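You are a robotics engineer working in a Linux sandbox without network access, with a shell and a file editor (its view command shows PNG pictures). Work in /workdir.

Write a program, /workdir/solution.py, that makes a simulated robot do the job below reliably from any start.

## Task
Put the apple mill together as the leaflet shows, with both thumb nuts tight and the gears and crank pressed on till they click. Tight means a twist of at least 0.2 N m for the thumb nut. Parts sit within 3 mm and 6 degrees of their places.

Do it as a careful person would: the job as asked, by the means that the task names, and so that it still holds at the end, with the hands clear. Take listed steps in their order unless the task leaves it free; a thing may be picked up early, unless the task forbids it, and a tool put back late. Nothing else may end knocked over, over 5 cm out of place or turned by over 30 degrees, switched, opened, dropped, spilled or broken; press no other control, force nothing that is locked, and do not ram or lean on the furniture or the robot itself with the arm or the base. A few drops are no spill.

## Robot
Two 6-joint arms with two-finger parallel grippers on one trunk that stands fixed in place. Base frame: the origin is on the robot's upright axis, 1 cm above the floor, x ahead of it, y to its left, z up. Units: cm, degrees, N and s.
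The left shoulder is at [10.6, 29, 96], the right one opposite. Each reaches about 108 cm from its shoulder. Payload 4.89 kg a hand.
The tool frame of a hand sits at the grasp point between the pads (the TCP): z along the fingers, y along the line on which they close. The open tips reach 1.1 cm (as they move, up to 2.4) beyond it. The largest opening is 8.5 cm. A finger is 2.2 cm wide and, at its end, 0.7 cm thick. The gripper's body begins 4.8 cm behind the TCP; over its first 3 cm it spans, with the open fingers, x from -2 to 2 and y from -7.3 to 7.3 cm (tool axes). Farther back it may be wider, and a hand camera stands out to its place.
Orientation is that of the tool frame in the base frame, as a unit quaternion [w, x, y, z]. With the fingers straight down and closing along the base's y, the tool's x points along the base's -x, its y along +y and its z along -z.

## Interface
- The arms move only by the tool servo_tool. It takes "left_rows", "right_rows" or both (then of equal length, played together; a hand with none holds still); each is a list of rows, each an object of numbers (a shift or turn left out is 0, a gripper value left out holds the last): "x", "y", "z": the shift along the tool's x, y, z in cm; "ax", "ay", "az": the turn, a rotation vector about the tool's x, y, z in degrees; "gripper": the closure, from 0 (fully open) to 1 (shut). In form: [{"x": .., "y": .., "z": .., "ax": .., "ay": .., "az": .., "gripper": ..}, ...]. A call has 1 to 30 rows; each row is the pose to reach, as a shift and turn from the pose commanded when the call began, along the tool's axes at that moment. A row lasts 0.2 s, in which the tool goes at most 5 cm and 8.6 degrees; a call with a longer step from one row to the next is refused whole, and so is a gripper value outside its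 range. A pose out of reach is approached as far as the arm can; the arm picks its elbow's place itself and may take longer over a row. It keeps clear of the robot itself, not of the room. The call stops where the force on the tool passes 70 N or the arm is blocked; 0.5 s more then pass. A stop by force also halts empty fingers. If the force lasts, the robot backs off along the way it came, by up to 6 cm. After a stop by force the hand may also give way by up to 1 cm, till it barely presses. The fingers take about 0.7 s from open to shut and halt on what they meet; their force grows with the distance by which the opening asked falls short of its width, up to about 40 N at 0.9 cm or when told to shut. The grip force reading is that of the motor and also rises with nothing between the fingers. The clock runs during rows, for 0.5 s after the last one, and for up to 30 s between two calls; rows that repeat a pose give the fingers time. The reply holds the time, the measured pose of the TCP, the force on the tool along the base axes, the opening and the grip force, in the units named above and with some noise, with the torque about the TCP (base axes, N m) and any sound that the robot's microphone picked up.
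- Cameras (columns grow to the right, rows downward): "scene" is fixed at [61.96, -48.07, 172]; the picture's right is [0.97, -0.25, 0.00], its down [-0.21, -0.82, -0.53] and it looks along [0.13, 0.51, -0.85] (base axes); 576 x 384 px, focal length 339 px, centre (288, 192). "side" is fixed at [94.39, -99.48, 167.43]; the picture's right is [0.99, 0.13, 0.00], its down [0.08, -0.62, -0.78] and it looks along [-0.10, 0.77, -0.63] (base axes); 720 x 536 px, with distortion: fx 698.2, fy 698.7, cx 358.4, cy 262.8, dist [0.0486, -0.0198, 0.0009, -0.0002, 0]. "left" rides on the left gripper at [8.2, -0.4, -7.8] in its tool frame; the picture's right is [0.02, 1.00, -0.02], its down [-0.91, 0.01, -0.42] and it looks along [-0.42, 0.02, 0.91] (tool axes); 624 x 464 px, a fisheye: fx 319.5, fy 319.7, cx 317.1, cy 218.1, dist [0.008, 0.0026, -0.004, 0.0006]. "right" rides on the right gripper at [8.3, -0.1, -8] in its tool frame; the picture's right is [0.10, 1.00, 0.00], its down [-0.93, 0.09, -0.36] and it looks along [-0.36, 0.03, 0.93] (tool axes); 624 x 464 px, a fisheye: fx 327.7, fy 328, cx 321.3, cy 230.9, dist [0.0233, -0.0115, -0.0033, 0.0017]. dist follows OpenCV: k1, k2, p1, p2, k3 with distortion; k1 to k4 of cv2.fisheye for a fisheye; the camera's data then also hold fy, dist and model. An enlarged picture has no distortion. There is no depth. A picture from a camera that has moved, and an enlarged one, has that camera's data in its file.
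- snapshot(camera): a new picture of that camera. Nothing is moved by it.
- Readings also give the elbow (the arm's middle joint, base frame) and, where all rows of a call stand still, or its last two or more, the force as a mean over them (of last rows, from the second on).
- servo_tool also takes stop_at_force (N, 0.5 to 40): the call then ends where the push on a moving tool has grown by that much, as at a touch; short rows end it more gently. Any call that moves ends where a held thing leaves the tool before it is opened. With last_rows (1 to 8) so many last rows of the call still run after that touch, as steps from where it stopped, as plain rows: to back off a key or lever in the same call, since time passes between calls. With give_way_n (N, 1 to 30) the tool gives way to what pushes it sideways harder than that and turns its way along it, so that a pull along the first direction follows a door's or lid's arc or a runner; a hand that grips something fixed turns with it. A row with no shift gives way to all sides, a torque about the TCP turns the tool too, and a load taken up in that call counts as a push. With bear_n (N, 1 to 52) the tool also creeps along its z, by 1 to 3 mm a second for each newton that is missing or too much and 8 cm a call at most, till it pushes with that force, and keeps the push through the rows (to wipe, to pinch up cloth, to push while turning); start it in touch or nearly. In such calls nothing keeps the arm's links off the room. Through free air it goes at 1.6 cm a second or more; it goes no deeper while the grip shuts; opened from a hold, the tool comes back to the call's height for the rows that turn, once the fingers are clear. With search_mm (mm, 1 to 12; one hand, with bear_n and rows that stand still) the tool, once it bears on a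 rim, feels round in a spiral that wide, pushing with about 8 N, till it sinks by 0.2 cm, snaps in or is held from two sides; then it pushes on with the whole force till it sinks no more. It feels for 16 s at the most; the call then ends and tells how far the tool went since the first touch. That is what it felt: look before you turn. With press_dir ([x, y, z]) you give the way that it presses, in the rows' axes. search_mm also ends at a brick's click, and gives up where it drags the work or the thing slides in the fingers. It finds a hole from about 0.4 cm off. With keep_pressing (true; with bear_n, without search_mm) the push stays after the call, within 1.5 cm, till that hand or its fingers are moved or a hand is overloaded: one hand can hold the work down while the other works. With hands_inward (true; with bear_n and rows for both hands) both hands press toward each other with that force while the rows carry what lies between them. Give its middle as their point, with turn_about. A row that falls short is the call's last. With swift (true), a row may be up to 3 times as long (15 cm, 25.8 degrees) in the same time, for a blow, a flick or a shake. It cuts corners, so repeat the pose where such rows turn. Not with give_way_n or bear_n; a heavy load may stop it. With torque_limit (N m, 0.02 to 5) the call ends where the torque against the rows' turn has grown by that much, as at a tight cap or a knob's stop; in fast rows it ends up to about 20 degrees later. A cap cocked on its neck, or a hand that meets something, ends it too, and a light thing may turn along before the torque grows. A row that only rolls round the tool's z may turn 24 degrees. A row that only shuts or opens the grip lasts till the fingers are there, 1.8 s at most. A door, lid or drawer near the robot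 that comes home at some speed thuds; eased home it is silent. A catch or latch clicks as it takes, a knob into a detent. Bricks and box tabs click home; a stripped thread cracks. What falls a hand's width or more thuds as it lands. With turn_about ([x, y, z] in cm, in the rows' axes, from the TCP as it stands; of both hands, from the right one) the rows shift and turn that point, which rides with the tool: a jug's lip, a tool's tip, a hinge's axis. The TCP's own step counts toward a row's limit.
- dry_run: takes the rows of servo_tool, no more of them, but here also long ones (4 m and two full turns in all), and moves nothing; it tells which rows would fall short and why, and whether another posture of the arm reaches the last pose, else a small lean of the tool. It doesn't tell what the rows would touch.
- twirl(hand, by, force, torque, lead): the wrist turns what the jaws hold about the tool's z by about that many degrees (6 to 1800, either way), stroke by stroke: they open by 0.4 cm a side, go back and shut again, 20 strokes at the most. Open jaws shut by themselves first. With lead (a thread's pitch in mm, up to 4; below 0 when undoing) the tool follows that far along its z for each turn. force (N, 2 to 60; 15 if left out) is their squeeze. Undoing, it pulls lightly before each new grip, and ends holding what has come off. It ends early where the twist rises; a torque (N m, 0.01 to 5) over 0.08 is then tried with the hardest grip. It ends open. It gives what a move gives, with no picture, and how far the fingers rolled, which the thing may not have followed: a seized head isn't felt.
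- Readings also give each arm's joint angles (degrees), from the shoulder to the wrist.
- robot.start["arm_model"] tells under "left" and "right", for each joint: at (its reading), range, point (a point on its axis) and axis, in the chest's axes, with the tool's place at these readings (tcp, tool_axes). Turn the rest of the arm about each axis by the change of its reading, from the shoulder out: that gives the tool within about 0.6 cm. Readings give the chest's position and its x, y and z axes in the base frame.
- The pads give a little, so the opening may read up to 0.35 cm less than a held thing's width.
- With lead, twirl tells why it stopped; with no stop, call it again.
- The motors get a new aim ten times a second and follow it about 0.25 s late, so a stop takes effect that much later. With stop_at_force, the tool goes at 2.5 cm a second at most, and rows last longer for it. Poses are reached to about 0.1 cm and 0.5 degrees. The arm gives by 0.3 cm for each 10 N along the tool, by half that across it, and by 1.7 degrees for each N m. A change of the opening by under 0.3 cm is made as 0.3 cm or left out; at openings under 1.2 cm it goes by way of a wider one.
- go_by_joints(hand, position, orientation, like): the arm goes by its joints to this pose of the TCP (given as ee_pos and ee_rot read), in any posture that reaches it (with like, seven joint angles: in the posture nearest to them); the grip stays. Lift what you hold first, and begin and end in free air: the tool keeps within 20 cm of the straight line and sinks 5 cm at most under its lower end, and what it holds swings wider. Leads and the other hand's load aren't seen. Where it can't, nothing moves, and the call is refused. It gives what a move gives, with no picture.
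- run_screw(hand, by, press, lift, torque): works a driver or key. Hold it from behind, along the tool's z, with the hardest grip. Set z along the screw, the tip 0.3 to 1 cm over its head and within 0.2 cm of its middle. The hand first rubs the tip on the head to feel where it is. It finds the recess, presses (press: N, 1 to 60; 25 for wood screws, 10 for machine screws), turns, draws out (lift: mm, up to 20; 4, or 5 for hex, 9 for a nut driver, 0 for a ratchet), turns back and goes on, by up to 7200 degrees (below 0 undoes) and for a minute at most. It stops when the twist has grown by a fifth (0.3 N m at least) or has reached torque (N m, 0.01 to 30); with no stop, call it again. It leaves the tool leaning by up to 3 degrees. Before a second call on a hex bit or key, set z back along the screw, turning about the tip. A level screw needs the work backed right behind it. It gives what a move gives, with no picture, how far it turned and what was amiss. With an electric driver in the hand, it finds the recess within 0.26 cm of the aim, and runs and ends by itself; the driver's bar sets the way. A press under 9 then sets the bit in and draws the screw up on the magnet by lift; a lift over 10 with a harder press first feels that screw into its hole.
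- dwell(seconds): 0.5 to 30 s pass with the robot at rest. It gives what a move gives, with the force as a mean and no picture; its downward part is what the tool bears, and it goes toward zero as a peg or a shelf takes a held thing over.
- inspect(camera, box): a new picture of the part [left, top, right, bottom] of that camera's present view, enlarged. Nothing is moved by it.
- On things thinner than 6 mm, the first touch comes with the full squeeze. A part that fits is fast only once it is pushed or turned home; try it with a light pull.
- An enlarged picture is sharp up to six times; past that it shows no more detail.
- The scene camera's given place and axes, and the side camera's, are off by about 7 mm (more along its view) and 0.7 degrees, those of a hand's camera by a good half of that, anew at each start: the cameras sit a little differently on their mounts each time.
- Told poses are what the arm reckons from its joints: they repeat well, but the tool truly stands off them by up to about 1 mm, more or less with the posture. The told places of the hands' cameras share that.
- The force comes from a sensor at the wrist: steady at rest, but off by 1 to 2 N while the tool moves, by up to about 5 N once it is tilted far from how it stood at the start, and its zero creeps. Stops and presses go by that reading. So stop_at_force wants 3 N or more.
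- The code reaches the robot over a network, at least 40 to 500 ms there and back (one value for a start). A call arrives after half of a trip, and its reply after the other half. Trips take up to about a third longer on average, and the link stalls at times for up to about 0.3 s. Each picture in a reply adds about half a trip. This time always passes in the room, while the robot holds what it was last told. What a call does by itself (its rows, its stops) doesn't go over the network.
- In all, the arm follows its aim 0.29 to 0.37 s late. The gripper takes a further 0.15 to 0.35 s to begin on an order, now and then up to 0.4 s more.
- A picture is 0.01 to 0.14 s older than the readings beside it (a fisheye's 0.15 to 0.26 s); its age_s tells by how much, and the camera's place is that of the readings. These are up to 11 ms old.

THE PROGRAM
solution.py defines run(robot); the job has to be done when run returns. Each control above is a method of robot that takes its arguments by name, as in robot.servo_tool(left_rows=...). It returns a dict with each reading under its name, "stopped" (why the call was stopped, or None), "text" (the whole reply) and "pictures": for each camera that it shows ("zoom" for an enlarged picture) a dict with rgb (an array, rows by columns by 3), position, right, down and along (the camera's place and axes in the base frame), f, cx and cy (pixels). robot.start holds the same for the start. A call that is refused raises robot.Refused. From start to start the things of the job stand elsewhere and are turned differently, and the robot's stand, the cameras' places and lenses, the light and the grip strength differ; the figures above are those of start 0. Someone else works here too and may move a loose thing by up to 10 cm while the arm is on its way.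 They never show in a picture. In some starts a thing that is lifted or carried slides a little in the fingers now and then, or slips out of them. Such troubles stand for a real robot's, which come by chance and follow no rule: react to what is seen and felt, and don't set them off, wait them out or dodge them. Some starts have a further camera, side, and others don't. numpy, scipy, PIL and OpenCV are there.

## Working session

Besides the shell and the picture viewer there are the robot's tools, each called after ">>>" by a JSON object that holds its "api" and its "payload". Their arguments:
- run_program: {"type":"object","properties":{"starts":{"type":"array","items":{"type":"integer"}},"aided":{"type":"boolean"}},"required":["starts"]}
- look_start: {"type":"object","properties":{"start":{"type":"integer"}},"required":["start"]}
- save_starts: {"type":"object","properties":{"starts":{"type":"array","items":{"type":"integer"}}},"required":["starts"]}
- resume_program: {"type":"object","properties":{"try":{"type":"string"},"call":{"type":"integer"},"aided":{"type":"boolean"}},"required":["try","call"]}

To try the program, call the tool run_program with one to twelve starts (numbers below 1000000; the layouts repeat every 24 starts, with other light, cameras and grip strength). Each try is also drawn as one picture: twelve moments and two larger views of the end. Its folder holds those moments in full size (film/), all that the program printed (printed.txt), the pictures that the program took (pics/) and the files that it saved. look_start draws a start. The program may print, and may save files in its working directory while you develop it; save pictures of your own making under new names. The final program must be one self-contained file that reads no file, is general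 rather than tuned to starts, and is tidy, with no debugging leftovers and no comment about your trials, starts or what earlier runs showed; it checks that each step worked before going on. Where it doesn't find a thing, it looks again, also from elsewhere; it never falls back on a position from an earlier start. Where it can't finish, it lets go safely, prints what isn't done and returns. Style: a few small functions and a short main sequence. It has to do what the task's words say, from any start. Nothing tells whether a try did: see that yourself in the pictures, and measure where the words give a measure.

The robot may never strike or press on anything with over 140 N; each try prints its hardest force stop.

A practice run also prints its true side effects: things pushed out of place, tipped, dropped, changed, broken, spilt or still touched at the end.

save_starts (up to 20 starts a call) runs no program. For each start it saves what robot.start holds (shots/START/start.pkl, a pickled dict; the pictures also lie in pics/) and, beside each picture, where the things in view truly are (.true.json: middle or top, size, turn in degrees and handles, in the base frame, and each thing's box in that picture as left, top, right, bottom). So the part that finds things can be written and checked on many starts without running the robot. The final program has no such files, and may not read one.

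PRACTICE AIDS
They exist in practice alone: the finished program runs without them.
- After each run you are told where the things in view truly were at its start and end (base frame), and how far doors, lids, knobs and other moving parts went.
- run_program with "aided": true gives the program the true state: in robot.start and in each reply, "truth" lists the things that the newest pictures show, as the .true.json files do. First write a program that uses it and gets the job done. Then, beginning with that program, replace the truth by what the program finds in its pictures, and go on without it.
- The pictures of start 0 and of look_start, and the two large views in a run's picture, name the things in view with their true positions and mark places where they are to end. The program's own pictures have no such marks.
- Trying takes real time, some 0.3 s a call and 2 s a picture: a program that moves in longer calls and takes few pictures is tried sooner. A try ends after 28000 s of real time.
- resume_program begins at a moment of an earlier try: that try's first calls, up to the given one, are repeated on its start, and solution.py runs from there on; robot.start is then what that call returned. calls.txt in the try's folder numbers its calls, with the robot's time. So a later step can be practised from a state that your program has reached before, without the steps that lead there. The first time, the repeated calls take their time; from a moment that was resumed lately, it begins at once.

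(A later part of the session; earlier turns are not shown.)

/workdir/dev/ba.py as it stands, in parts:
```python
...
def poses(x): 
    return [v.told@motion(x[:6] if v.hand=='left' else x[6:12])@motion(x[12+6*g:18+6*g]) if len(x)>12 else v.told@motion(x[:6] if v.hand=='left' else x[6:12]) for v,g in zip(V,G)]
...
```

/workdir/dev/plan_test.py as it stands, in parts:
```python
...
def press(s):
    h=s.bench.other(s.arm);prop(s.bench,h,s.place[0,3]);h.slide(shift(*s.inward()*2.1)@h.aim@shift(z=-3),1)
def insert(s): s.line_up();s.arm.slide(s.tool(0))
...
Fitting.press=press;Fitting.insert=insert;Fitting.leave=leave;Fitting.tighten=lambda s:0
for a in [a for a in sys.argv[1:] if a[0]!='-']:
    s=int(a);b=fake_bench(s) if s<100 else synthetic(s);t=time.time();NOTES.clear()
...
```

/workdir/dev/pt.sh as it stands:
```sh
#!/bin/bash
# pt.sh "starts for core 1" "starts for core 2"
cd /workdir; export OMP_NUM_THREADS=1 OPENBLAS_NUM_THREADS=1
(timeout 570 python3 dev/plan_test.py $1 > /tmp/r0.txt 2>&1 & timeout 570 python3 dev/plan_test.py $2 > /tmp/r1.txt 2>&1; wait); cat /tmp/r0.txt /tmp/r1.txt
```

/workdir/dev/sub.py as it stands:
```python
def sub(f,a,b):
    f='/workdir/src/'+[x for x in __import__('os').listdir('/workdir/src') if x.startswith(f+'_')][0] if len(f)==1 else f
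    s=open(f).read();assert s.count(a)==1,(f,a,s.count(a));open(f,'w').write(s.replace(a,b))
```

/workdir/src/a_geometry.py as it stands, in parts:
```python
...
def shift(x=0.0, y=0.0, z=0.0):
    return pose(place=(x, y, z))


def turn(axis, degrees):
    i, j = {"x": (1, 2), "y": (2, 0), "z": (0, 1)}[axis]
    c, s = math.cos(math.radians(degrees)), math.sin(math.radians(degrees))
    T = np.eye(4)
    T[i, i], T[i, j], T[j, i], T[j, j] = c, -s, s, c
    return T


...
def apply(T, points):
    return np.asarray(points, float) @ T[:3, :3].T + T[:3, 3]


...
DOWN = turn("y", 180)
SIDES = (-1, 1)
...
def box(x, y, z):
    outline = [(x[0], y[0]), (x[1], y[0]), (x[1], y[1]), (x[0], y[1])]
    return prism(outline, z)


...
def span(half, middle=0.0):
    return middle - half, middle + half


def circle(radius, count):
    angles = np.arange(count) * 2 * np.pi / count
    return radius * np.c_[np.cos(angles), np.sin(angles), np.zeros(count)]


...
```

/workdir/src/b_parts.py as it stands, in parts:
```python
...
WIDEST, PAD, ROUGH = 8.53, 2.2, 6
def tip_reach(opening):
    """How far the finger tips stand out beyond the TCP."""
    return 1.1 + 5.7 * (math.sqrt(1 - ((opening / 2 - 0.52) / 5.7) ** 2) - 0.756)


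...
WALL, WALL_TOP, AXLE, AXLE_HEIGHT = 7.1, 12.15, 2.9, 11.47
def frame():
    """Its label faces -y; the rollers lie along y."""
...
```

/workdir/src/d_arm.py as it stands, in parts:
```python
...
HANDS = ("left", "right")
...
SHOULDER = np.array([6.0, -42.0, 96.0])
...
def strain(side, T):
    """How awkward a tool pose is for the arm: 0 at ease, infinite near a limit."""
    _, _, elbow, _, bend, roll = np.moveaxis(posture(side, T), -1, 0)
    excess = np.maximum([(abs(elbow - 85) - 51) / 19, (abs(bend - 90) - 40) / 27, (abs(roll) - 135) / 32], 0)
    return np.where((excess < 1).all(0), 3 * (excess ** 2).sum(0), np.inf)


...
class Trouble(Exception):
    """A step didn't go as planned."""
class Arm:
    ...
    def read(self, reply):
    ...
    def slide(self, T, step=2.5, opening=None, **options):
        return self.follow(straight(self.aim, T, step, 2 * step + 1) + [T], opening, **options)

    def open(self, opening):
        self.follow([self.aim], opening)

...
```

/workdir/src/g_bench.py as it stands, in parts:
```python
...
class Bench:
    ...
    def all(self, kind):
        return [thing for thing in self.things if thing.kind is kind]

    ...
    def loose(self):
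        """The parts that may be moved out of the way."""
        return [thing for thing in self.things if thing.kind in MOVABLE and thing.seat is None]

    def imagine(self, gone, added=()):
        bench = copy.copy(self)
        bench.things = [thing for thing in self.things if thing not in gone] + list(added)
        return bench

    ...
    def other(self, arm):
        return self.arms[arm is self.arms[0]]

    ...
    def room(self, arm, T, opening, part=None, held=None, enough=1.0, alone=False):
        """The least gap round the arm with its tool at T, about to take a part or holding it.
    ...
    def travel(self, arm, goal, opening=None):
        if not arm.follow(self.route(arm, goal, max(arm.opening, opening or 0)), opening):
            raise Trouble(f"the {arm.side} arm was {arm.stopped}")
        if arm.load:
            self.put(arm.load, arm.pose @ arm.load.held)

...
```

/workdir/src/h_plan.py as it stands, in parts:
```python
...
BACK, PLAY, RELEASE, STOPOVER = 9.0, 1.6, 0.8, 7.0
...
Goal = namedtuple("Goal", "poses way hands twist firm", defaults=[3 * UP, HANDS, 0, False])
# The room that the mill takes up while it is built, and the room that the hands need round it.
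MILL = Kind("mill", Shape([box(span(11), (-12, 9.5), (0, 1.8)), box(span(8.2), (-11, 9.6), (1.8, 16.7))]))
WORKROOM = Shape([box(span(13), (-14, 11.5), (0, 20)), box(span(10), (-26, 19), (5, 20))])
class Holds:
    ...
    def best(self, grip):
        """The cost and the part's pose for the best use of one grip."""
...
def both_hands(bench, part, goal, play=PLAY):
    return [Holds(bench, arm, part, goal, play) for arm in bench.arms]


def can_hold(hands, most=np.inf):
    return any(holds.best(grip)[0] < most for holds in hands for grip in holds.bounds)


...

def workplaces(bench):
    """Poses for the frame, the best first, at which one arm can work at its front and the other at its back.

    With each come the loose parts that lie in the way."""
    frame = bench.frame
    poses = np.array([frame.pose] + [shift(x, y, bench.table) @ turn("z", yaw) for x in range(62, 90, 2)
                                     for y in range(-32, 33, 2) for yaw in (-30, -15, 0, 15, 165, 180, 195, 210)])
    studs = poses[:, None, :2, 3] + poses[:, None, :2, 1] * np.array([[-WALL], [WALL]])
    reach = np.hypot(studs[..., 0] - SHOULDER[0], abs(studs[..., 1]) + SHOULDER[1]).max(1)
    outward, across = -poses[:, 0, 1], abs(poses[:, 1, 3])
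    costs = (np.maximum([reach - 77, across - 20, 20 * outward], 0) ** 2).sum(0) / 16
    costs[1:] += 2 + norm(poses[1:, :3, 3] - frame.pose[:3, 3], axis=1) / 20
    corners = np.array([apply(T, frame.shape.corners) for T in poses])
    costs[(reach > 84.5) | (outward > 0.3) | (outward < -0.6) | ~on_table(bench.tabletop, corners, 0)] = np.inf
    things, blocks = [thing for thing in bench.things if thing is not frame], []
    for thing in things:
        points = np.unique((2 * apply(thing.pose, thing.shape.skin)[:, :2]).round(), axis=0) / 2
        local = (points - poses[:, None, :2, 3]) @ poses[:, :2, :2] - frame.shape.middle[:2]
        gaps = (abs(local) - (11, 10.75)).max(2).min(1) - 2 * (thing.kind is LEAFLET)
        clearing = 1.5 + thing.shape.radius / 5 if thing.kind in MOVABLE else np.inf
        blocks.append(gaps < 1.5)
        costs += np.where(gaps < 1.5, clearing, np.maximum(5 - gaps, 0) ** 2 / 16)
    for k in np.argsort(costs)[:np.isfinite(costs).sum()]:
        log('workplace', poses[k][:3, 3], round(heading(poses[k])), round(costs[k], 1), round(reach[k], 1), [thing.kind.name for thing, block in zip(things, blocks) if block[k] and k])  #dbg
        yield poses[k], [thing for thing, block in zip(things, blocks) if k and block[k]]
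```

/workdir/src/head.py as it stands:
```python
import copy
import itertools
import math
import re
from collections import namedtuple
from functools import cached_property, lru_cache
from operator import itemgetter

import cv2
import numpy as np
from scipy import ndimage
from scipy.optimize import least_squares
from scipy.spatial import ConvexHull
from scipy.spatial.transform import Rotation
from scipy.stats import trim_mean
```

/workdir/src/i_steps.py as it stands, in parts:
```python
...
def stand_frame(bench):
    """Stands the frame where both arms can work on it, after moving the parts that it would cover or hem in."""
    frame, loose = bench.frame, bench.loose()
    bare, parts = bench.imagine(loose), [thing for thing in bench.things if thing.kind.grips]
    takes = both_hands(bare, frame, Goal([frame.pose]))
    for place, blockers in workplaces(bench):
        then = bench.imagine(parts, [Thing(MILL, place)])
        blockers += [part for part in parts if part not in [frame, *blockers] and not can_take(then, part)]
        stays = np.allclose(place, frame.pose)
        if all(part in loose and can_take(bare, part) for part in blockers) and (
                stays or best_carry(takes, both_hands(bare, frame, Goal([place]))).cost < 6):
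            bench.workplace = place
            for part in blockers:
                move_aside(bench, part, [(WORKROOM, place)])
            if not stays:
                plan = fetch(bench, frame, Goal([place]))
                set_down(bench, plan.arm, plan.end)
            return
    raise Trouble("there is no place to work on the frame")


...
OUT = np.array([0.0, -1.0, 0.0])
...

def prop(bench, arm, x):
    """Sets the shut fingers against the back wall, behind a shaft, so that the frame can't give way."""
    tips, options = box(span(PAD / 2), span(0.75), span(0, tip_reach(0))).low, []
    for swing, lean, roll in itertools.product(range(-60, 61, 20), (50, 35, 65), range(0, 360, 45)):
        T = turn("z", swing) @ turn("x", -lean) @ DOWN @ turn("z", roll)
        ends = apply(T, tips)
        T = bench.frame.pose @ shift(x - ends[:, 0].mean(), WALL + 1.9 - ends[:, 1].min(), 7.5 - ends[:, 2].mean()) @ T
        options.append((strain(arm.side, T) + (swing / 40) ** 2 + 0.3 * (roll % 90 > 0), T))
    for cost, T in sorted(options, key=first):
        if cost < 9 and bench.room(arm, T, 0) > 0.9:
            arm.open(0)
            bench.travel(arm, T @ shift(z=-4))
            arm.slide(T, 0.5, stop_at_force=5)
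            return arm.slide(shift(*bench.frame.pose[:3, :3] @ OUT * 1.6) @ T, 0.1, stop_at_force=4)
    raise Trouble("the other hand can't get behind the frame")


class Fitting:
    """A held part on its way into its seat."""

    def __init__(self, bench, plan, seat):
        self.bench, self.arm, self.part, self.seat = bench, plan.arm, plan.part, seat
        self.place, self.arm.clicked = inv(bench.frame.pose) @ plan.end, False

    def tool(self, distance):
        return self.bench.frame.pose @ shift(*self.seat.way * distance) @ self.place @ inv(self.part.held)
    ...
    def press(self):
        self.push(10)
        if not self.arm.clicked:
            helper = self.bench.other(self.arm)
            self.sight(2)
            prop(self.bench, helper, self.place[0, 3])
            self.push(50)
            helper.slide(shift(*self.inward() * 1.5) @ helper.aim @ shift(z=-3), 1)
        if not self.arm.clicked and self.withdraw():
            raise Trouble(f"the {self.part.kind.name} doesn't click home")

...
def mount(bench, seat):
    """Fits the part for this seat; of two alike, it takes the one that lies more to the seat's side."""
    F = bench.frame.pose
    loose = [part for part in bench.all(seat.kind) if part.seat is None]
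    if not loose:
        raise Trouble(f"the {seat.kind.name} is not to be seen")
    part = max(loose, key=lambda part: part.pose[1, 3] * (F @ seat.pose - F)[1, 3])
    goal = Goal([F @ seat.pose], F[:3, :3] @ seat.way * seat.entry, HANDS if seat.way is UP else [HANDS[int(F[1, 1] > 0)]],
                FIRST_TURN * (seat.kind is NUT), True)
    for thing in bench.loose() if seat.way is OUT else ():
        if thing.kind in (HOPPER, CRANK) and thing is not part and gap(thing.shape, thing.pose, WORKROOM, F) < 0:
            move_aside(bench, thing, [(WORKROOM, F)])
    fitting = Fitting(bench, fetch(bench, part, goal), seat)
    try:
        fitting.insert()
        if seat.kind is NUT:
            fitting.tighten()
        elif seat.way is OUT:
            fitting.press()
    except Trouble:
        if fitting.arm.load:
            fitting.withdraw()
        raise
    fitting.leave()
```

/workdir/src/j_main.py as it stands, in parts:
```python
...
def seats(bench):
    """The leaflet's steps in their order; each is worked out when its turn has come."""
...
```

View /tmp/m.png

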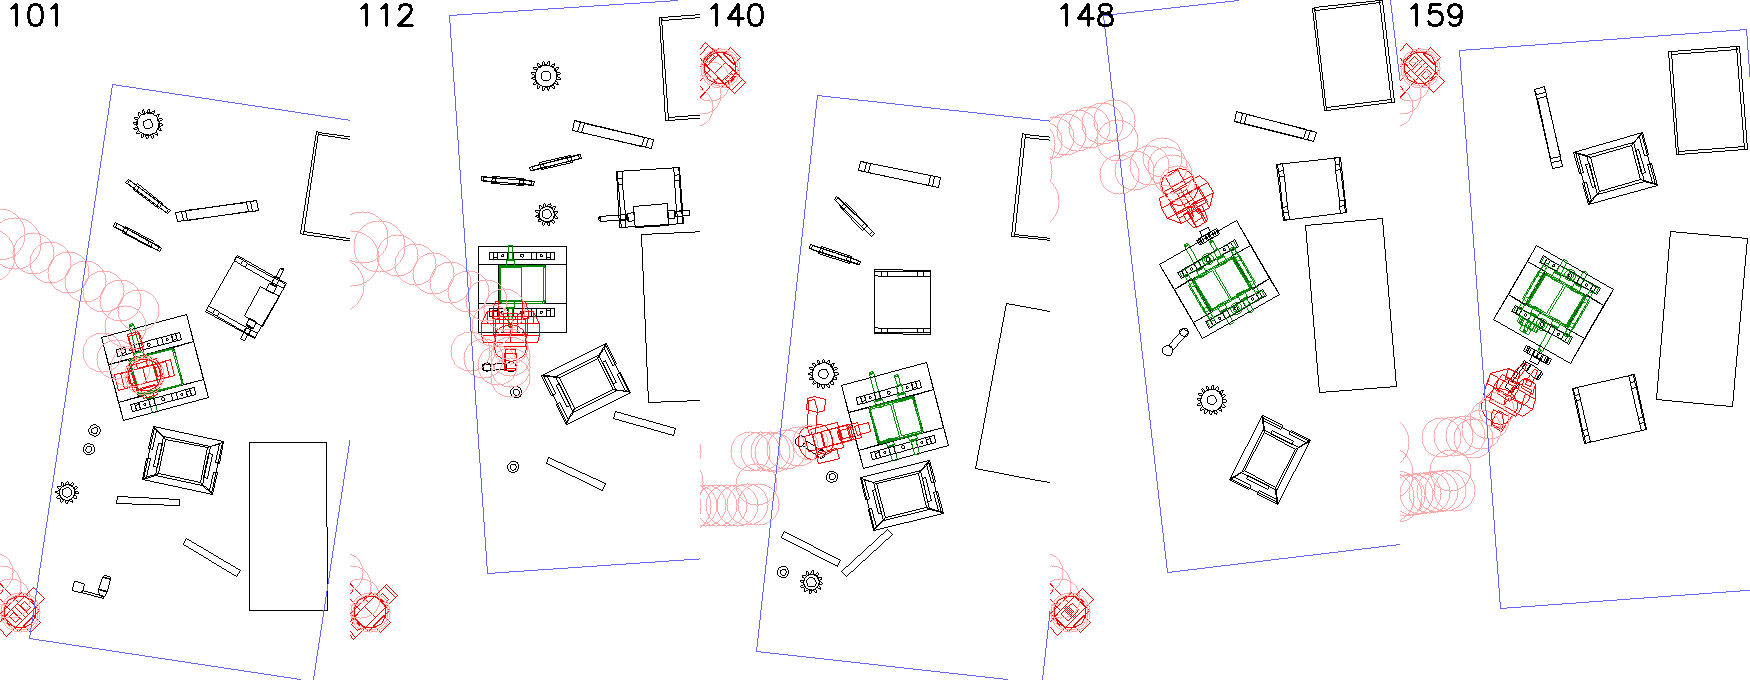

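```bash
cd /workdir && python3 - <<'EOF'
exec(open('dev/sub.py').read())
s=open('src/i_steps.py').read();i=s.index("def prop(");j=s.index("class Fitting")
s=s[:i]+'''def prop(bench, x):
    """Sets the shut fingers against the back wall, behind a shaft, so that the frame can't give way."""
    F = bench.frame.pose
    arm, T = rear_arm(bench, F), plan_prop(bench, F, x)
    if T is None:
        raise Trouble("the other hand can't get behind the frame")
    arm.open(0)
    bench.travel(arm, T @ shift(z=-4))
    arm.slide(T, 0.5, stop_at_force=5)
    arm.slide(shift(*F[:3, :3] @ OUT * 2.4) @ T, 0.1, stop_at_force=4)


'''+s[j:]
open('src/i_steps.py','w').write(s)
sub('i','prop(self.bench, helper, self.place[0, 3])','prop(self.bench, self.place[0, 3])')
sub('i','[HANDS[int(F[1, 1] > 0)]]','[bench.other(rear_arm(bench, F)).side]')
sub('h','''def workplaces''','''def rear_arm(bench, F):
    """The arm on the side to which the frame turns its back."""
    return bench.arms[int(F[1, 1] < 0)]


def plan_prop(bench, F, x, alone=False):
    """A pose for the shut fingers 1 cm behind the back wall, under the shaft at x."""
    arm, tips, options = rear_arm(bench, F), box(span(PAD / 2), span(0.75), span(0, tip_reach(0))).low, []
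    for swing, lean, roll in itertools.product(range(-60, 61, 10), (50, 35, 65), range(0, 360, 30)):
        T = turn("z", swing) @ turn("x", -lean) @ DOWN @ turn("z", roll)
        ends = apply(T, tips)
        T = F @ shift(x - ends[:, 0].mean(), WALL + 1.9 - ends[:, 1].min(), 7.5 - ends[:, 2].mean()) @ T
        options.append((strain(arm.side, T) + (swing / 30) ** 2 + 0.3 * (roll % 90 > 0), T))
    return next((T for cost, T in sorted(options, key=first) if cost < 9
                 and all(bench.room(arm, U, 0, alone=alone) > 0.9 for U in (T, T @ shift(z=-4)))), None)


def workplaces''')
sub('h','''    studs = poses[:, None, :2, 3] + poses[:, None, :2, 1] * np.array([[-WALL], [WALL]])
    reach = np.hypot(studs[..., 0] - SHOULDER[0], abs(studs[..., 1]) + SHOULDER[1]).max(1)
''','''    seats = np.array([apply(T, circle(WALL, 4)) for T in poses])
    reach = np.hypot(seats[..., 0] - SHOULDER[0], abs(seats[..., 1]) + SHOULDER[1]).max(1)
''')
sub('i','''        blockers += [part for part in parts''','''        if any(plan_prop(then, place, s * AXLE, alone=True) is None for s in SIDES):
            continue
        blockers += [part for part in parts''')
sub('h','box(span(8.2), (-11, 9.6), (1.8, 16.7))]))','box(span(8.2), (-11, 8), (1.8, 16.7)),\n                           box(span(3.5), (8, 9.65), span(0.6, AXLE_HEIGHT))]))')
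sub('dev/plan_test.py','prop(s.bench,h,s.place[0,3])','prop(s.bench,s.place[0,3])')
EOF
cat > /tmp/dbg2.py <<'EOF'
src=open('/workdir/dev/plan_test.py').read();i=src.index("for a in [a for a in sys.argv")
exec(src[:i])
def make_room(b,part,goal,depth):
    for bb in(b,b.imagine(b.loose())):
        print([[round(float(h.best(g)[0]),1) for g in h.bounds] for h in both_hands(bb,part,Goal([part.pose]))],can_hold(both_hands(bb,part,goal,RELEASE)))
    raise Trouble('x')
exec(src[i:])
EOF
python3 /tmp/dbg2.py 101 112; dev/pt.sh "140 148" "159"
```

```text
[[inf, inf, inf, inf, inf, inf, 3.6, 3.6, 1.8, 1.8, 1.2, 1.2, 1.7, 1.7, 2.1, 2.1, 3.6, 3.6, inf, inf, inf, inf], [inf, inf, inf, inf, inf, inf, inf, inf, inf, inf, inf, inf, inf, inf, inf, inf, inf, inf, inf, inf, inf, inf]] False
[[inf, inf, inf, inf, inf, inf, 3.6, 3.6, 1.8, 1.8, 1.2, 1.2, 1.7, 1.7, 2.1, 2.1, 3.6, 3.6, inf, inf, inf, inf], [inf, inf, inf, inf, inf, inf, inf, inf, inf, inf, inf, inf, inf, inf, inf, inf, inf, inf, inf, inf, inf, inf]] False
101 [80. -7.] -21 -> [68. -8.] 180 geaL0 fraR0 disL0 rolL0 FAIL x 4 s
[[inf, inf, inf, inf, inf, inf, inf, inf, inf, inf, inf, inf, inf, inf, inf, inf, inf, inf, inf, inf, inf, inf], [inf, inf, inf, inf, inf, inf, inf, inf, inf, inf, inf, inf, inf, inf, inf, inf, inf, inf, inf, inf, inf, inf]] False
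[[inf, inf, inf, 7.6, inf, inf, inf, inf, inf, inf, inf, inf, inf, inf, inf, inf, inf, inf, inf, inf, inf, inf], [inf, inf, inf, inf, inf, inf, inf, inf, inf, inf, inf, inf, inf, inf, inf, inf, inf, inf, inf, inf, inf, inf]] False
112 [90. 14.] 96 -> [78. 14.] 0 geaL0 fraL0 disL0 rolL4 FAIL x 4 s
140 [ 90. -16.] -116 -> [ 72. -12.] -15 geaR0 fraR0 disL0 rolL0 rolL3 boaL1 boaR1 barR2 barR2 nutR1 nutR1 hopR1 craR0 geaR5 geaR6 craR8 hopR1 guaL0 ok 14 s
148 [84. 14.] -90 -> [78. 14.] -150 fraL0 disL0 rolL0 rolL6 boaL1 boaL1 barR4 barR3 nutL1 nutL1 hopR1 geaL5 geaL6 craL6 hopR1 guaL0 ok 9 s
159 [82.  2.] -172 -> [68. 10.] -165 geaL0 fraL0 disL0 rolR0 rolR3 boaL1 boaL1 barR2 barR2 nutR1 nutR1 geaL5 geaL6 craR22> craL10 hopL1 guaL0 ok 11 s
```

```bash
cd /workdir && ls -la . src dev && wc -l src/* && cat build.py
```

```text
.:
total 140
drwxr-xr-x  8 agent agent  4096 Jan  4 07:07 .
drwxr-xr-x 22 root  root   4096 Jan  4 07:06 ..
-rw-r--r--  1 agent agent   883 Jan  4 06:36 build.py
drwxr-xr-x  2 agent agent  4096 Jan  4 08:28 dev
-rw-r--r--  1 agent agent   507 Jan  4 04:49 mont.py
drwxr-xr-x  2 agent agent  4096 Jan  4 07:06 pics
drwxr-xr-x 22 agent agent  4096 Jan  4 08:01 runs
drwxr-xr-x 34 agent agent  4096 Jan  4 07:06 shots
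-rw-r--r--  1 agent agent   555 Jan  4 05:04 show.py
-rw-r--r--  1 agent agent 96436 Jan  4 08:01 solution.py
drwxr-xr-x  2 agent agent  4096 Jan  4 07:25 src
drwxr-xr-x  3 agent agent  4096 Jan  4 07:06 start0

dev:
total 404
drwxr-xr-x 2 agent agent  4096 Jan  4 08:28 .
drwxr-xr-x 8 agent agent  4096 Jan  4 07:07 ..
-rw-r--r-- 1 agent agent  2863 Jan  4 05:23 ba.py
-rw-r--r-- 1 agent agent  2936 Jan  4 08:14 dbg.py
-rw-r--r-- 1 agent agent   860 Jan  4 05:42 exp_small.py
-rw-r--r-- 1 agent agent   139 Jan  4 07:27 fails.py
-rw-r--r-- 1 agent agent   565 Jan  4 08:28 gripcheck.py
-rw-r--r-- 1 agent agent 41269 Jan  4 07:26 leaf_1.pkl
-rw-r--r-- 1 agent agent 57901 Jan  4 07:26 leaf_10.pkl
-rw-r--r-- 1 agent agent 50653 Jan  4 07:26 leaf_3.pkl
-rw-r--r-- 1 agent agent 35653 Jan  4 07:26 leaf_4.pkl
-rw-r--r-- 1 agent agent 33901 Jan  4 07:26 leaf_7.pkl
-rw-r--r-- 1 agent agent 34813 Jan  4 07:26 leaf_8.pkl
-rwxr-xr-x 1 agent agent   393 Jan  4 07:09 lg.sh
-rw-r--r-- 1 agent agent  5835 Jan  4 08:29 lib.py
-rw-r--r-- 1 agent agent   514 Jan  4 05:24 m1.py
-rw-r--r-- 1 agent agent  1116 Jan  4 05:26 m2.py
-rw-r--r-- 1 agent agent   854 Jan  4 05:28 m3.py
-rw-r--r-- 1 agent agent  1914 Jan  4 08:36 plan_test.py
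-rw-r--r-- 1 agent agent  8251 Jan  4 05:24 pm.py
-rw-r--r-- 1 agent agent 12295 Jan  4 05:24 poses.pkl
-rwxr-xr-x 1 agent agent   278 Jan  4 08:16 pt.sh
-rw-r--r-- 1 agent agent   285 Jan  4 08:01 resume.py
-rw-r--r-- 1 agent agent   684 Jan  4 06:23 run_a.py
-rw-r--r-- 1 agent agent   930 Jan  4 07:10 run_b.py
-rw-r--r-- 1 agent agent   518 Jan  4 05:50 run_survey.py
-rw-r--r-- 1 agent agent  1023 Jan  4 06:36 see.py
-rw-r--r-- 1 agent agent   231 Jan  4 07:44 sub.py
-rw-r--r-- 1 agent agent   535 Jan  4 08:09 sv.py
-rw-r--r-- 1 agent agent  2051 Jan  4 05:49 sv_opt.py
-rw-r--r-- 1 agent agent  4010 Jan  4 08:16 tables.pkl
-rw-r--r-- 1 agent agent   231 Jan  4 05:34 tr.py
-rw-r--r-- 1 agent agent   164 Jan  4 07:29 wrap.py
-rw-r--r-- 1 agent agent  6242 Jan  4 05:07 x_lib.py

src:
total 116
drwxr-xr-x 2 agent agent  4096 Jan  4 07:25 .
drwxr-xr-x 8 agent agent  4096 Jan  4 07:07 ..
-rw-r--r-- 1 agent agent  8240 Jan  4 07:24 a_geometry.py
-rw-r--r-- 1 agent agent  9334 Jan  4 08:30 b_parts.py
-rw-r--r-- 1 agent agent  8569 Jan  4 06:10 c_vision.py
-rw-r--r-- 1 agent agent  8615 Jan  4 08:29 d_arm.py
-rw-r--r-- 1 agent agent  3565 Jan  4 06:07 e_calibrate.py
-rw-r--r-- 1 agent agent  8083 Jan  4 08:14 f_find.py
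-rw-r--r-- 1 agent agent  9257 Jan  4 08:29 g_bench.py
-rw-r--r-- 1 agent agent  9101 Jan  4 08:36 h_plan.py
-rw-r--r-- 1 agent agent   381 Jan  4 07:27 head.py
-rw-r--r-- 1 agent agent 13468 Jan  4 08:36 i_steps.py
-rw-r--r-- 1 agent agent  2320 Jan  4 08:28 j_main.py
  206 src/a_geometry.py
  180 src/b_parts.py
  162 src/c_vision.py
  175 src/d_arm.py
   57 src/e_calibrate.py
  152 src/f_find.py
  181 src/g_bench.py
  156 src/h_plan.py
   15 src/head.py
  293 src/i_steps.py
   54 src/j_main.py
 1631 total
import sys,glob,re
# build.py [extra files...]: debug build; build.py final: the tidy one
final=sys.argv[1:]==['final']
state=''
for a in sys.argv[1:]:
    if ':' in a:
        import pickle,base64
        run,call=a.split(':');sys.argv.remove(a)
        st=pickle.load(open(glob.glob(f'runs/{run}*/states.pkl')[0],'rb'))['states'][int(call)]
        state=f"import base64\nSTATE = pickle.loads(base64.b64decode({base64.b64encode(pickle.dumps(st))!r})); CALLS[0] = {call}\n"
files=['src/head.py']+([] if final else ['dev/dbg.py'])+sorted(glob.glob('src/?_*.py'))+([] if final else sys.argv[1:])
parts=[open(f).read().strip('\n') for f in files]
text='\n\n\n'.join(parts)+'\n'+state
if final: text=''.join(l for l in text.splitlines(True) if not l.rstrip().endswith('#dbg'))
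compile(text,'solution.py','exec');open('solution.py','w').write(text);print(len(text.splitlines()),'lines')
```

```bash
cd /workdir && cat src/head.py src/a_geometry.py src/b_parts.py
```

```text
import copy
import itertools
import math
import re
from collections import namedtuple
from functools import cached_property, lru_cache
from operator import itemgetter

import cv2
import numpy as np
from scipy import ndimage
from scipy.optimize import least_squares
from scipy.spatial import ConvexHull
from scipy.spatial.transform import Rotation
from scipy.stats import trim_mean
# ---------------------------------------------------------------- poses and solids

UP = np.array([0.0, 0.0, 1.0])
inv = np.linalg.inv
norm = np.linalg.norm
first = itemgetter(0)


def pose(axes=np.eye(3), place=(0, 0, 0)):
    T = np.eye(4)
    T[:3, :3], T[:3, 3] = axes, place
    return T


def shift(x=0.0, y=0.0, z=0.0):
    return pose(place=(x, y, z))


def turn(axis, degrees):
    i, j = {"x": (1, 2), "y": (2, 0), "z": (0, 1)}[axis]
    c, s = math.cos(math.radians(degrees)), math.sin(math.radians(degrees))
    T = np.eye(4)
    T[i, i], T[i, j], T[j, i], T[j, j] = c, -s, s, c
    return T


def motion(v):
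    """The pose for six numbers: a shift in cm and a rotation vector in degrees."""
    return pose(cv2.Rodrigues(np.radians(np.asarray(v[3:6], float)))[0], v[:3])


def numbers(T):
    return np.r_[T[:3, 3], Rotation.from_matrix(T[:3, :3]).as_rotvec(degrees=True)]


def apply(T, points):
    return np.asarray(points, float) @ T[:3, :3].T + T[:3, 3]


def unit(v):
    return np.asarray(v, float) / (norm(v, axis=-1, keepdims=True) + 1e-12)


def apart(A, B):
    """Distance and angle between two poses."""
    cosine = (np.sum(A[:3, :3] * B[:3, :3]) - 1) / 2
    return norm(A[:3, 3] - B[:3, 3]), math.degrees(math.acos(min(1.0, max(-1.0, cosine))))


def between(A, B, share):
    return A @ motion(numbers(inv(A) @ B) * share)


def heading(T):
    return math.degrees(math.atan2(T[1, 0], T[0, 0]))


def wrap(angle, period=360.0):
    return (angle + period / 2) % period - period / 2


DOWN = turn("y", 180)
SIDES = (-1, 1)

# A convex solid between two outlines; `cone` is (foot, head, foot radius, head radius) if it is round.
Solid = namedtuple("Solid", "low high cone", defaults=[None])


def box(x, y, z):
    outline = [(x[0], y[0]), (x[1], y[0]), (x[1], y[1]), (x[0], y[1])]
    return prism(outline, z)


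def prism(outline, z):
    return Solid(*(np.array([(x, y, level) for x, y in outline], float) for level in z))


def span(half, middle=0.0):
    return middle - half, middle + half


def circle(radius, count):
    angles = np.arange(count) * 2 * np.pi / count
    return radius * np.c_[np.cos(angles), np.sin(angles), np.zeros(count)]


def lathe(*profile):
    """Round solids about z; the profile lists (z, radius) from foot to head."""
    return [Solid(circle(r0, 12) + z0 * UP, circle(r1, 12) + z1 * UP, (z0 * UP, z1 * UP, r0, r1))
            for (z0, r0), (z1, r1) in zip(profile, profile[1:]) if z1 > z0]


def placed(T, solids):
    return [Solid(apply(T, s.low), apply(T, s.high), s.cone and (*apply(T, s.cone[:2]), *s.cone[2:]))
            for s in solids]


def twice(solids):
    return solids + placed(turn("z", 180), solids)


def line(a, b, step):
    """Edge samples (place and direction) along a straight line."""
    count = max(1, round(norm(np.subtract(b, a)) / step + 0.013))
    shares = (np.arange(count)[:, None] + 0.5) / count
    return np.c_[a + shares * np.subtract(b, a), np.tile(unit(np.subtract(b, a)), (count, 1))]


def ring(middle, radius, step, axis=UP):
    """Edge samples round a circle."""
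    u = unit(np.cross(axis, (0.3, 0.5, 0.8)))
    rays = circle(1, max(10, round(2 * np.pi * radius / step)))[:, :2] @ [u, np.cross(axis, u)]
    return np.c_[middle + radius * rays, np.cross(axis, rays)]


class Shape:
    """A union of convex solids, with the edges that a camera can see on it."""

    def __init__(self, solids, marks=(), step=0.4):
        self.solids, self.marks, self.step = solids, marks, step
        corners = [np.vstack(s[:2]) for s in solids]
        faces = [np.unique(ConvexHull(c).equations.round(5), axis=0) for c in corners]
        most = max(map(len, faces))
        self.planes = np.array([f[np.arange(most) % len(f)] for f in faces], np.float32)
        self.bounds = np.array([(c.min(0), c.max(0)) for c in corners])
        self.corners = np.vstack(corners)
        self.middle = (self.corners.min(0) + self.corners.max(0)) / 2
        self.radius = norm(self.corners - self.middle, axis=1).max()

    def distance(self, points, near=slice(None)):
        """Signed distance of the points from the shape (a lower bound outside it)."""
        planes = self.planes[near]
        heights = np.float32(points) @ planes[..., :3].reshape(-1, 3).T + planes[..., 3].ravel()
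        return heights.reshape(len(points), len(planes), -1).max(2).min(1)

    def hides(self, points, eye):
        """Which of the points the shape hides from the eye."""
        rays = eye - points
        lengths = norm(rays, axis=1, keepdims=True)
        normals = self.planes[..., :3].reshape(-1, 3).T
        heights = np.float32(points) @ normals + self.planes[..., 3].ravel() + np.float32(0.015)
        slopes = np.float32(rays / lengths) @ normals + np.float32(1e-9)
        cuts, slopes = (a.reshape(len(points), *self.planes.shape[:2]) for a in (-heights / slopes, slopes))
        enter = np.maximum(np.where(slopes < 0, cuts, -1e9).max(2), 0.02)
        leave = np.minimum(np.where(slopes >= 0, cuts, 1e9).min(2), lengths)
        return (enter < leave).any(1)

    @cached_property
    def creases(self):
        straight, curved = [np.zeros((0, 6))], list(self.marks)
        for s in self.solids:
            if s.cone:
                axis = unit(s.cone[1] - s.cone[0])
                curved += [ring(s.cone[k], s.cone[2 + k], self.step, axis) for k in (0, 1)]
            else:
                for starts, ends in ((s.low, np.roll(s.low, 1, 0)), (s.high, np.roll(s.high, 1, 0)), s[:2]):
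                    straight += [line(a, b, self.step) for a, b in zip(starts, ends) if norm(a - b) > 0.15]
        edges = np.vstack(straight)
        if len(edges):
            u = unit(np.cross(edges[:, 3:], (0.31, 0.52, 0.79)))
            v = np.cross(edges[:, 3:], u)
            filled = sum(self.distance(edges[:, :3] + c * u + s * v) < 0 for c, s, _ in circle(0.04, 24))
            edges = edges[(abs(filled - 12) > 1) & (filled < 23)]
        edges = np.vstack([edges, *curved])
        return edges[np.sort(np.unique(edges[:, :3].round(2), axis=0, return_index=True)[1])]

    def edges(self, eye):
        """Creases, and the outlines of round solids as seen from the eye."""
        found = [self.creases]
        for a, b, ra, rb in (s.cone for s in self.solids if s.cone):
            axis, ray = unit(b - a), eye - a
            across = ray - axis * (ray @ axis)
            cosine = (ra + (rb - ra) * (ray @ axis) / norm(b - a)) / (norm(across) + 1e-9)
            if abs(cosine) < 0.9:
                for side in SIDES:
                    out = unit(across) * cosine + side * np.cross(axis, unit(across)) * math.sqrt(1 - cosine ** 2)
                    found.append(line(a + ra * out, b + rb * out, self.step / 1.5))
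        return np.vstack(found)

    @cached_property
    def skin(self):
        """Points all over the surface, for collision checks."""
        points = []
        for s in self.solids:
            count = math.ceil(norm(s.high - s.low, axis=1).max() / 0.8)
            for share in np.linspace(0, 1, count + 1):
                outline = s.low + share * (s.high - s.low)
                points += [outline] + [line(a, b, 0.8)[:, :3] for a, b in zip(outline, np.roll(outline, 1, 0))]
        points = np.vstack(points)
        points = points[self.distance(points) > -0.05]
        return points[np.unique((points / 0.6).round(), axis=0, return_index=True)[1]]

    def closest(self, points, enough):
        """The least distance of any of the points from the shape, or `enough` if it is more."""
        low, high = self.bounds[:, 0] - enough, self.bounds[:, 1] + enough
        points = points[((points > low.min(0)) & (points < high.max(0))).all(1)]
        near = ((points.max(0, initial=-1e9) > low) & (points.min(0, initial=1e9) < high)).all(1)
        return min(enough, self.distance(points, near).min()) if near.any() else enough


def gap(a, A, b, B, enough=1.0):
    """The distance between two shapes at their poses (below 0 if they overlap), or `enough` if it is more."""
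    if norm(apply(A, a.middle) - apply(B, b.middle)) > a.radius + b.radius + enough:
        return enough
    T = inv(B) @ A
    return min(b.closest(apply(T, a.skin), enough), a.closest(apply(inv(T), b.skin), enough))
# ---------------------------------------------------------------- the parts and how to hold them

WIDEST, PAD, ROUGH = 8.53, 2.2, 6


def tip_reach(opening):
    """How far the finger tips stand out beyond the TCP."""
    return 1.1 + 5.7 * (math.sqrt(1 - ((opening / 2 - 0.52) / 5.7) ** 2) - 0.756)


class Grip:
    """The tool's pose in the part's frame, the width between the pads, and how much less good this grip is.

    A grip that costs ROUGH or more serves to shift a part on the table, but not to fit it."""

    def __init__(self, pose, width, cost):
        self.pose, self.width, self.cost = pose, width, cost


def pinches(site, width, tilts, cost=0.0):
    """Grips whose pads reach down to the site and close along its y, leaning about that line."""
    grips = []
    for tilt in tilts:
        corner = -np.sign(tilt) * PAD / 2
        T = site @ DOWN @ shift(corner * max(-1, 1 - abs(tilt) / 45)) @ turn("y", tilt)
        T = T @ shift(-corner, 0, -tip_reach(width))
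        grips += [Grip(T @ turn("z", flip), width, cost) for flip in (0, 180)]
    return grips


def turns(axis, count):
    return [turn(axis, 360 * k / count) for k in range(count)]


class Kind:
    """A sort of part: `alike` are the turns that leave it as it is, `stances` the ways it rests on the table."""

    def __init__(self, name, shape, alike=turns("z", 2), stances=(np.eye(4),), grips=(), count=1):
        self.name, self.shape, self.stances, self.grips, self.count = name, shape, stances, grips, count
        self.alike = np.array(alike)


TILTS, STEEP_TILTS = range(-50, 51, 10), range(-60, 61, 10)
ACROSS = turn("z", 90)
WALL, WALL_TOP, AXLE, AXLE_HEIGHT = 7.1, 12.15, 2.9, 11.47


def frame():
    """Its label faces -y; the rollers lie along y."""
    wall = span(0.9, WALL)
    half = [box(span(2.25), wall, (1.8, WALL_TOP)), box((5.87, 11), span(4.85), (1.45, 1.8))]
    half += placed(shift(0, WALL), lathe((WALL_TOP, 0.4), (14.15, 0.4), (14.3, 0.3)))
    for s in SIDES:
        for x0, x1, top in ((2.25, 3.55, 10.87), (3.55, 6.07, WALL_TOP), (6.07, 7.13, 8.05), (7.13, 8.2, WALL_TOP)):
            half.append(box((s * x0, s * x1), wall, (1.8, top)))
        half.append(box((s * 6.07, s * 7.13), (6.65, 8), (8.05, WALL_TOP)))
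        half += placed(shift(s * 4.8, WALL), lathe((WALL_TOP, 0.28), (12.55, 0.28), (12.98, 0.15)))
    base = [box(span(11), y, z) for y, z in (((-12, 9.5), (0, 1.45)), ((-12, -4.85), (1.45, 1.8)),
                                             ((4.85, 9.5), (1.45, 1.8)))]
    label = apply(shift(y=-8.02) @ turn("x", 90), box(span(3.53), (3.5, 5.37), (0, 0)).low)
    marks = [line(a, b, 0.4) for a, b in zip(label, np.roll(label, 1, 0))]
    grips = [g for s in SIDES for g in pinches(shift(0, s * WALL, 9.3), 1.8, range(-30, 31, 15))]
    return Kind("frame", Shape(twice(half) + base, marks), [np.eye(4)], grips=grips)


def dish():
    def outline(inset):
        corners = [np.array([5.05 * sx, 4.05 * sy, 0]) + circle(0.7 - inset, 8)[(2 * k + n) % 8]
                   for k, (sx, sy) in enumerate(((1, 1), (-1, 1), (-1, -1), (1, -1))) for n in range(3)]
        return np.array(corners)

    outer, inner = outline(0), outline(0.28)
    walls = [prism(np.array([outer[k - 1], outer[k], inner[k], inner[k - 1]])[:, :2], (0.3, 4.45)) for k in range(12)]
    grips = [g for y in (-1.5, 0, 1.5) for g in pinches(shift(5.61, y, 2.2) @ ACROSS, 0.28, TILTS, abs(y) / 3)]
    grips += pinches(shift(0, 4.61, 2.2), 0.28, TILTS)
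    return Kind("pulp dish", Shape(walls + [prism(outer[:, :2], (0, 0.3))]), grips=grips)


def roller(name, *tip, count=1):
    """It lies along y, with its long end toward -y."""
    profile = [(-9.65, 0.6), (-6.1, 0.6), (-6.1, 0.73), (-5.86, 1.0), (-4.17, 1.0), (-4.17, 2.68)]
    profile += [(-z, radius) for z, radius in profile[:0:-1]] + list(tip)
    grips = [g for tilt in TILTS for g in pinches(ACROSS @ turn("y", tilt) @ shift(z=(tilt / 80) ** 2 - 1.2), 5.3, [0])]
    return Kind(name, Shape(placed(turn("x", 90), lathe(*profile))), turns("y", 48), (shift(z=4.0), shift(z=2.68)), grips, count)


def board():
    thick = span(0.5)
    solids = [box(thick, span(6.59), (0, 4.05)), box(thick, span(6), (4.05, 7.82)), box(span(0.9), span(4), (0, 0.6))]
    return Kind("scraper board", Shape(solids + twice([box(thick, (3.1, 6), (7.82, 8.65))])),
                grips=[g for tilt in TILTS for g in pinches(shift(z=5.7 + (tilt / 50) ** 2) @ ACROSS, 1.0, [tilt])], count=2)


def bar():
    holes = [ring((x, 0, z), 0.33 if x else 0.44, 0.2) for x in (-4.8, 0, 4.8) for z in (0, 1.2)]
    over = shift(z=1.2) @ turn("x", 180)
    grips = [g for x in (0, -3, 3) for g in pinches(shift(x, 0, 0.22), 1.7, STEEP_TILTS, abs(x))]
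    grips += [g for x in (-5.5, 0, 5.5) for yaw in (-20, 20)
              for g in pinches(shift(x, 0, 0.22) @ turn("z", yaw), 2.1, (-50, -35, 35, 50), ROUGH)]
    return Kind("bearing bar", Shape([box(span(7.8), span(0.85), (0, 1.2))], holes),
                [T @ side for T in turns("z", 2) for side in (np.eye(4), over)], grips=grips, count=2)


def nut():
    shape = Shape(lathe((0, 0.76), (0.8, 0.76), (0.8, 1.42), (2, 1.42)), [ring(z * UP, 0.42, 0.15) for z in (0, 2)], 0.2)
    grips = [g for tilt in TILTS for g in pinches(shift(z=0.6 - abs(tilt) / 130), 2.8, [tilt])]
    return Kind("thumb nut", shape, turns("z", 24), grips=grips, count=2)


def gear(name, teeth, root, pitch, tip, bore):
    """Its hub points along z."""
    flank = [(root - 0.1, 0.33), (pitch, 0.27), (tip, 0.09)]
    tooth = prism([(x, -y) for x, y in flank] + flank[::-1], (0, 1.4))
    solids = lathe((0, root), (1.4, root), (1.4, 1.2), (2.8, 1.2)) + [placed(T, [tooth])[0] for T in turns("z", teeth)]
    return Kind(name, Shape(solids, [ring(z * UP, bore, 0.15) for z in (0, 2.8)], 0.3), turns("z", teeth),
                grips=pinches(shift(z=1.55), 2.4, STEEP_TILTS))


def crank():
    """Its hub stands on z, and its arm points along -y."""
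    handle = placed(shift(y=-6.15), lathe((0.65, 0.69), (1.95, 1.1), (5.17, 1.1), (5.67, 0.79)))
    shape = Shape(lathe((0, 1.3), (2.2, 1.3)) + [box(span(0.78), (-6.87, -1.1), (0.01, 0.65))] + handle,
                  [ring(z * UP, 0.61, 0.15) for z in (0, 2.2)], 0.3)
    stances = [shift(z=1.3) @ turn("x", 1.9) @ turn("y", 90 * s) for s in SIDES] + [np.eye(4)]
    grips = [g for tilt in range(-90, 91, 15) for g in pinches(shift(0.5 * np.sign(tilt), 0, 0.8), 2.6, [tilt])]
    grips += pinches(shift(z=0.3) @ ACROSS, 2.6, range(-30, 61, 15))
    for s, roll in itertools.product(SIDES, (-25, 0, 25)):
        site = shift(0, -6.15, 3.3) @ turn("z", roll) @ turn("y", 90 * s) @ shift(z=-0.35)
        grips += pinches(site, 2.2, range(-45 * s, 31 * s, 15 * s), ROUGH)
    grips += [g for s in SIDES for g in pinches(shift(z=1.1) @ turn("y", 90 * s) @ shift(z=-0.8) @ ACROSS, 2.2, STEEP_TILTS, 1)]
    return Kind("crank", shape, [np.eye(4)], stances, grips)


def hopper():
    def corner(z):
        share = max(0, z - 2.3) / 6.2
        return 6 + 3 * share, 5 + 1.8 * share

    def side(z):
        x, y = corner(z)
        return np.array([(-x, y, z), (x, y, z), (x - 0.63, y - 0.62, z), (0.63 - x, y - 0.62, z)])

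    def end(z, start=-99, stop=99):
        x, y = corner(z)
        return np.array([(x, max(start, -y), z), (x, min(stop, y), z),
                         (x - 0.63, min(stop, y - 0.62), z), (x - 0.63, max(start, 0.62 - y), z)])

    half = [Solid(side(0), side(2.3)), Solid(side(2.3), side(8.5)), Solid(end(0), end(2.3)), Solid(end(2.3), end(7.7)),
            Solid(end(7.7, stop=-1.25), end(8.5, stop=-1.25)), Solid(end(7.7, 1.25), end(8.5, 1.25)),
            box((6, 6.85), span(3), (1.2, 1.92))]
    grips = pinches(shift(0, 5.7, 5.8) @ turn("x", -16.2), 0.6, range(-40, 41, 10))
    grips += pinches(shift(7.1, 0, 5.2) @ ACROSS @ turn("x", 25.8), 0.57, range(-20, 21, 10), 0.5)
    return Kind("hopper", Shape(twice(half)), grips=grips)


def guard():
    wide = span(1.2)
    solids = [box(span(10.2), wide, (0.5, 2.2)), box(span(7.7), wide, (0, 0.5))] + twice([box((8.73, 10.2), wide, (0, 0.5))])
    return Kind("finger guard", Shape(solids), grips=[g for x in (0, -4, 4) for g in pinches(shift(x, 0, 0.3), 2.4, TILTS, abs(x) / 2)])


def rest():
    spans = ((-7, -5.2, 4.08), (-5.2, -3.8, 3.4), (-3.8, 3.8, 4.08), (3.8, 5.2, 3.4), (5.2, 7, 4.08))
    wall = [box((x0, x1), (6.5, 7.7), (0.45, top)) for x0, x1, top in spans]
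    return Kind("roller rest", Shape([box(span(7), span(8), (0, 0.45))] + twice(wall)))


def crate():
    walls = [box(span(12.9), (8.2, 8.9), (0, 6.4)), box((12.2, 12.9), span(8.2), (0, 6.4))]
    return Kind("apple crate", Shape(twice(walls), step=0.8))


FRAME, DISH, BOARD, BAR, NUT, CRANK, HOPPER, GUARD = frame(), dish(), board(), bar(), nut(), crank(), hopper(), guard()
ROLLER = roller("roller", (9.65, 0.6), count=2)
LONG_ROLLER = roller("long roller", (12.8, 0.6), (13.1, 0.43))
SHORT_ROLLER = roller("short roller", (8.15, 0.6), (8.15, 0.45), (10.5, 0.45), (10.8, 0.3))
SMALL_GEAR, LARGE_GEAR = gear("small gear", 12, 2.0, 2.49, 2.83, 0.47), gear("large gear", 16, 2.81, 3.33, 3.67, 0.63)
REST, CRATE = rest(), crate()
TABLE = Kind("table", Shape([box(span(36), span(70), (-0.01, 0))], step=1.5))
LEAFLET = Kind("leaflet", Shape([Solid(box((0, 19.3), span(21), (0, 0)).low, box((15.3, 16), span(21), (26.5, 26.5)).low)]))
```

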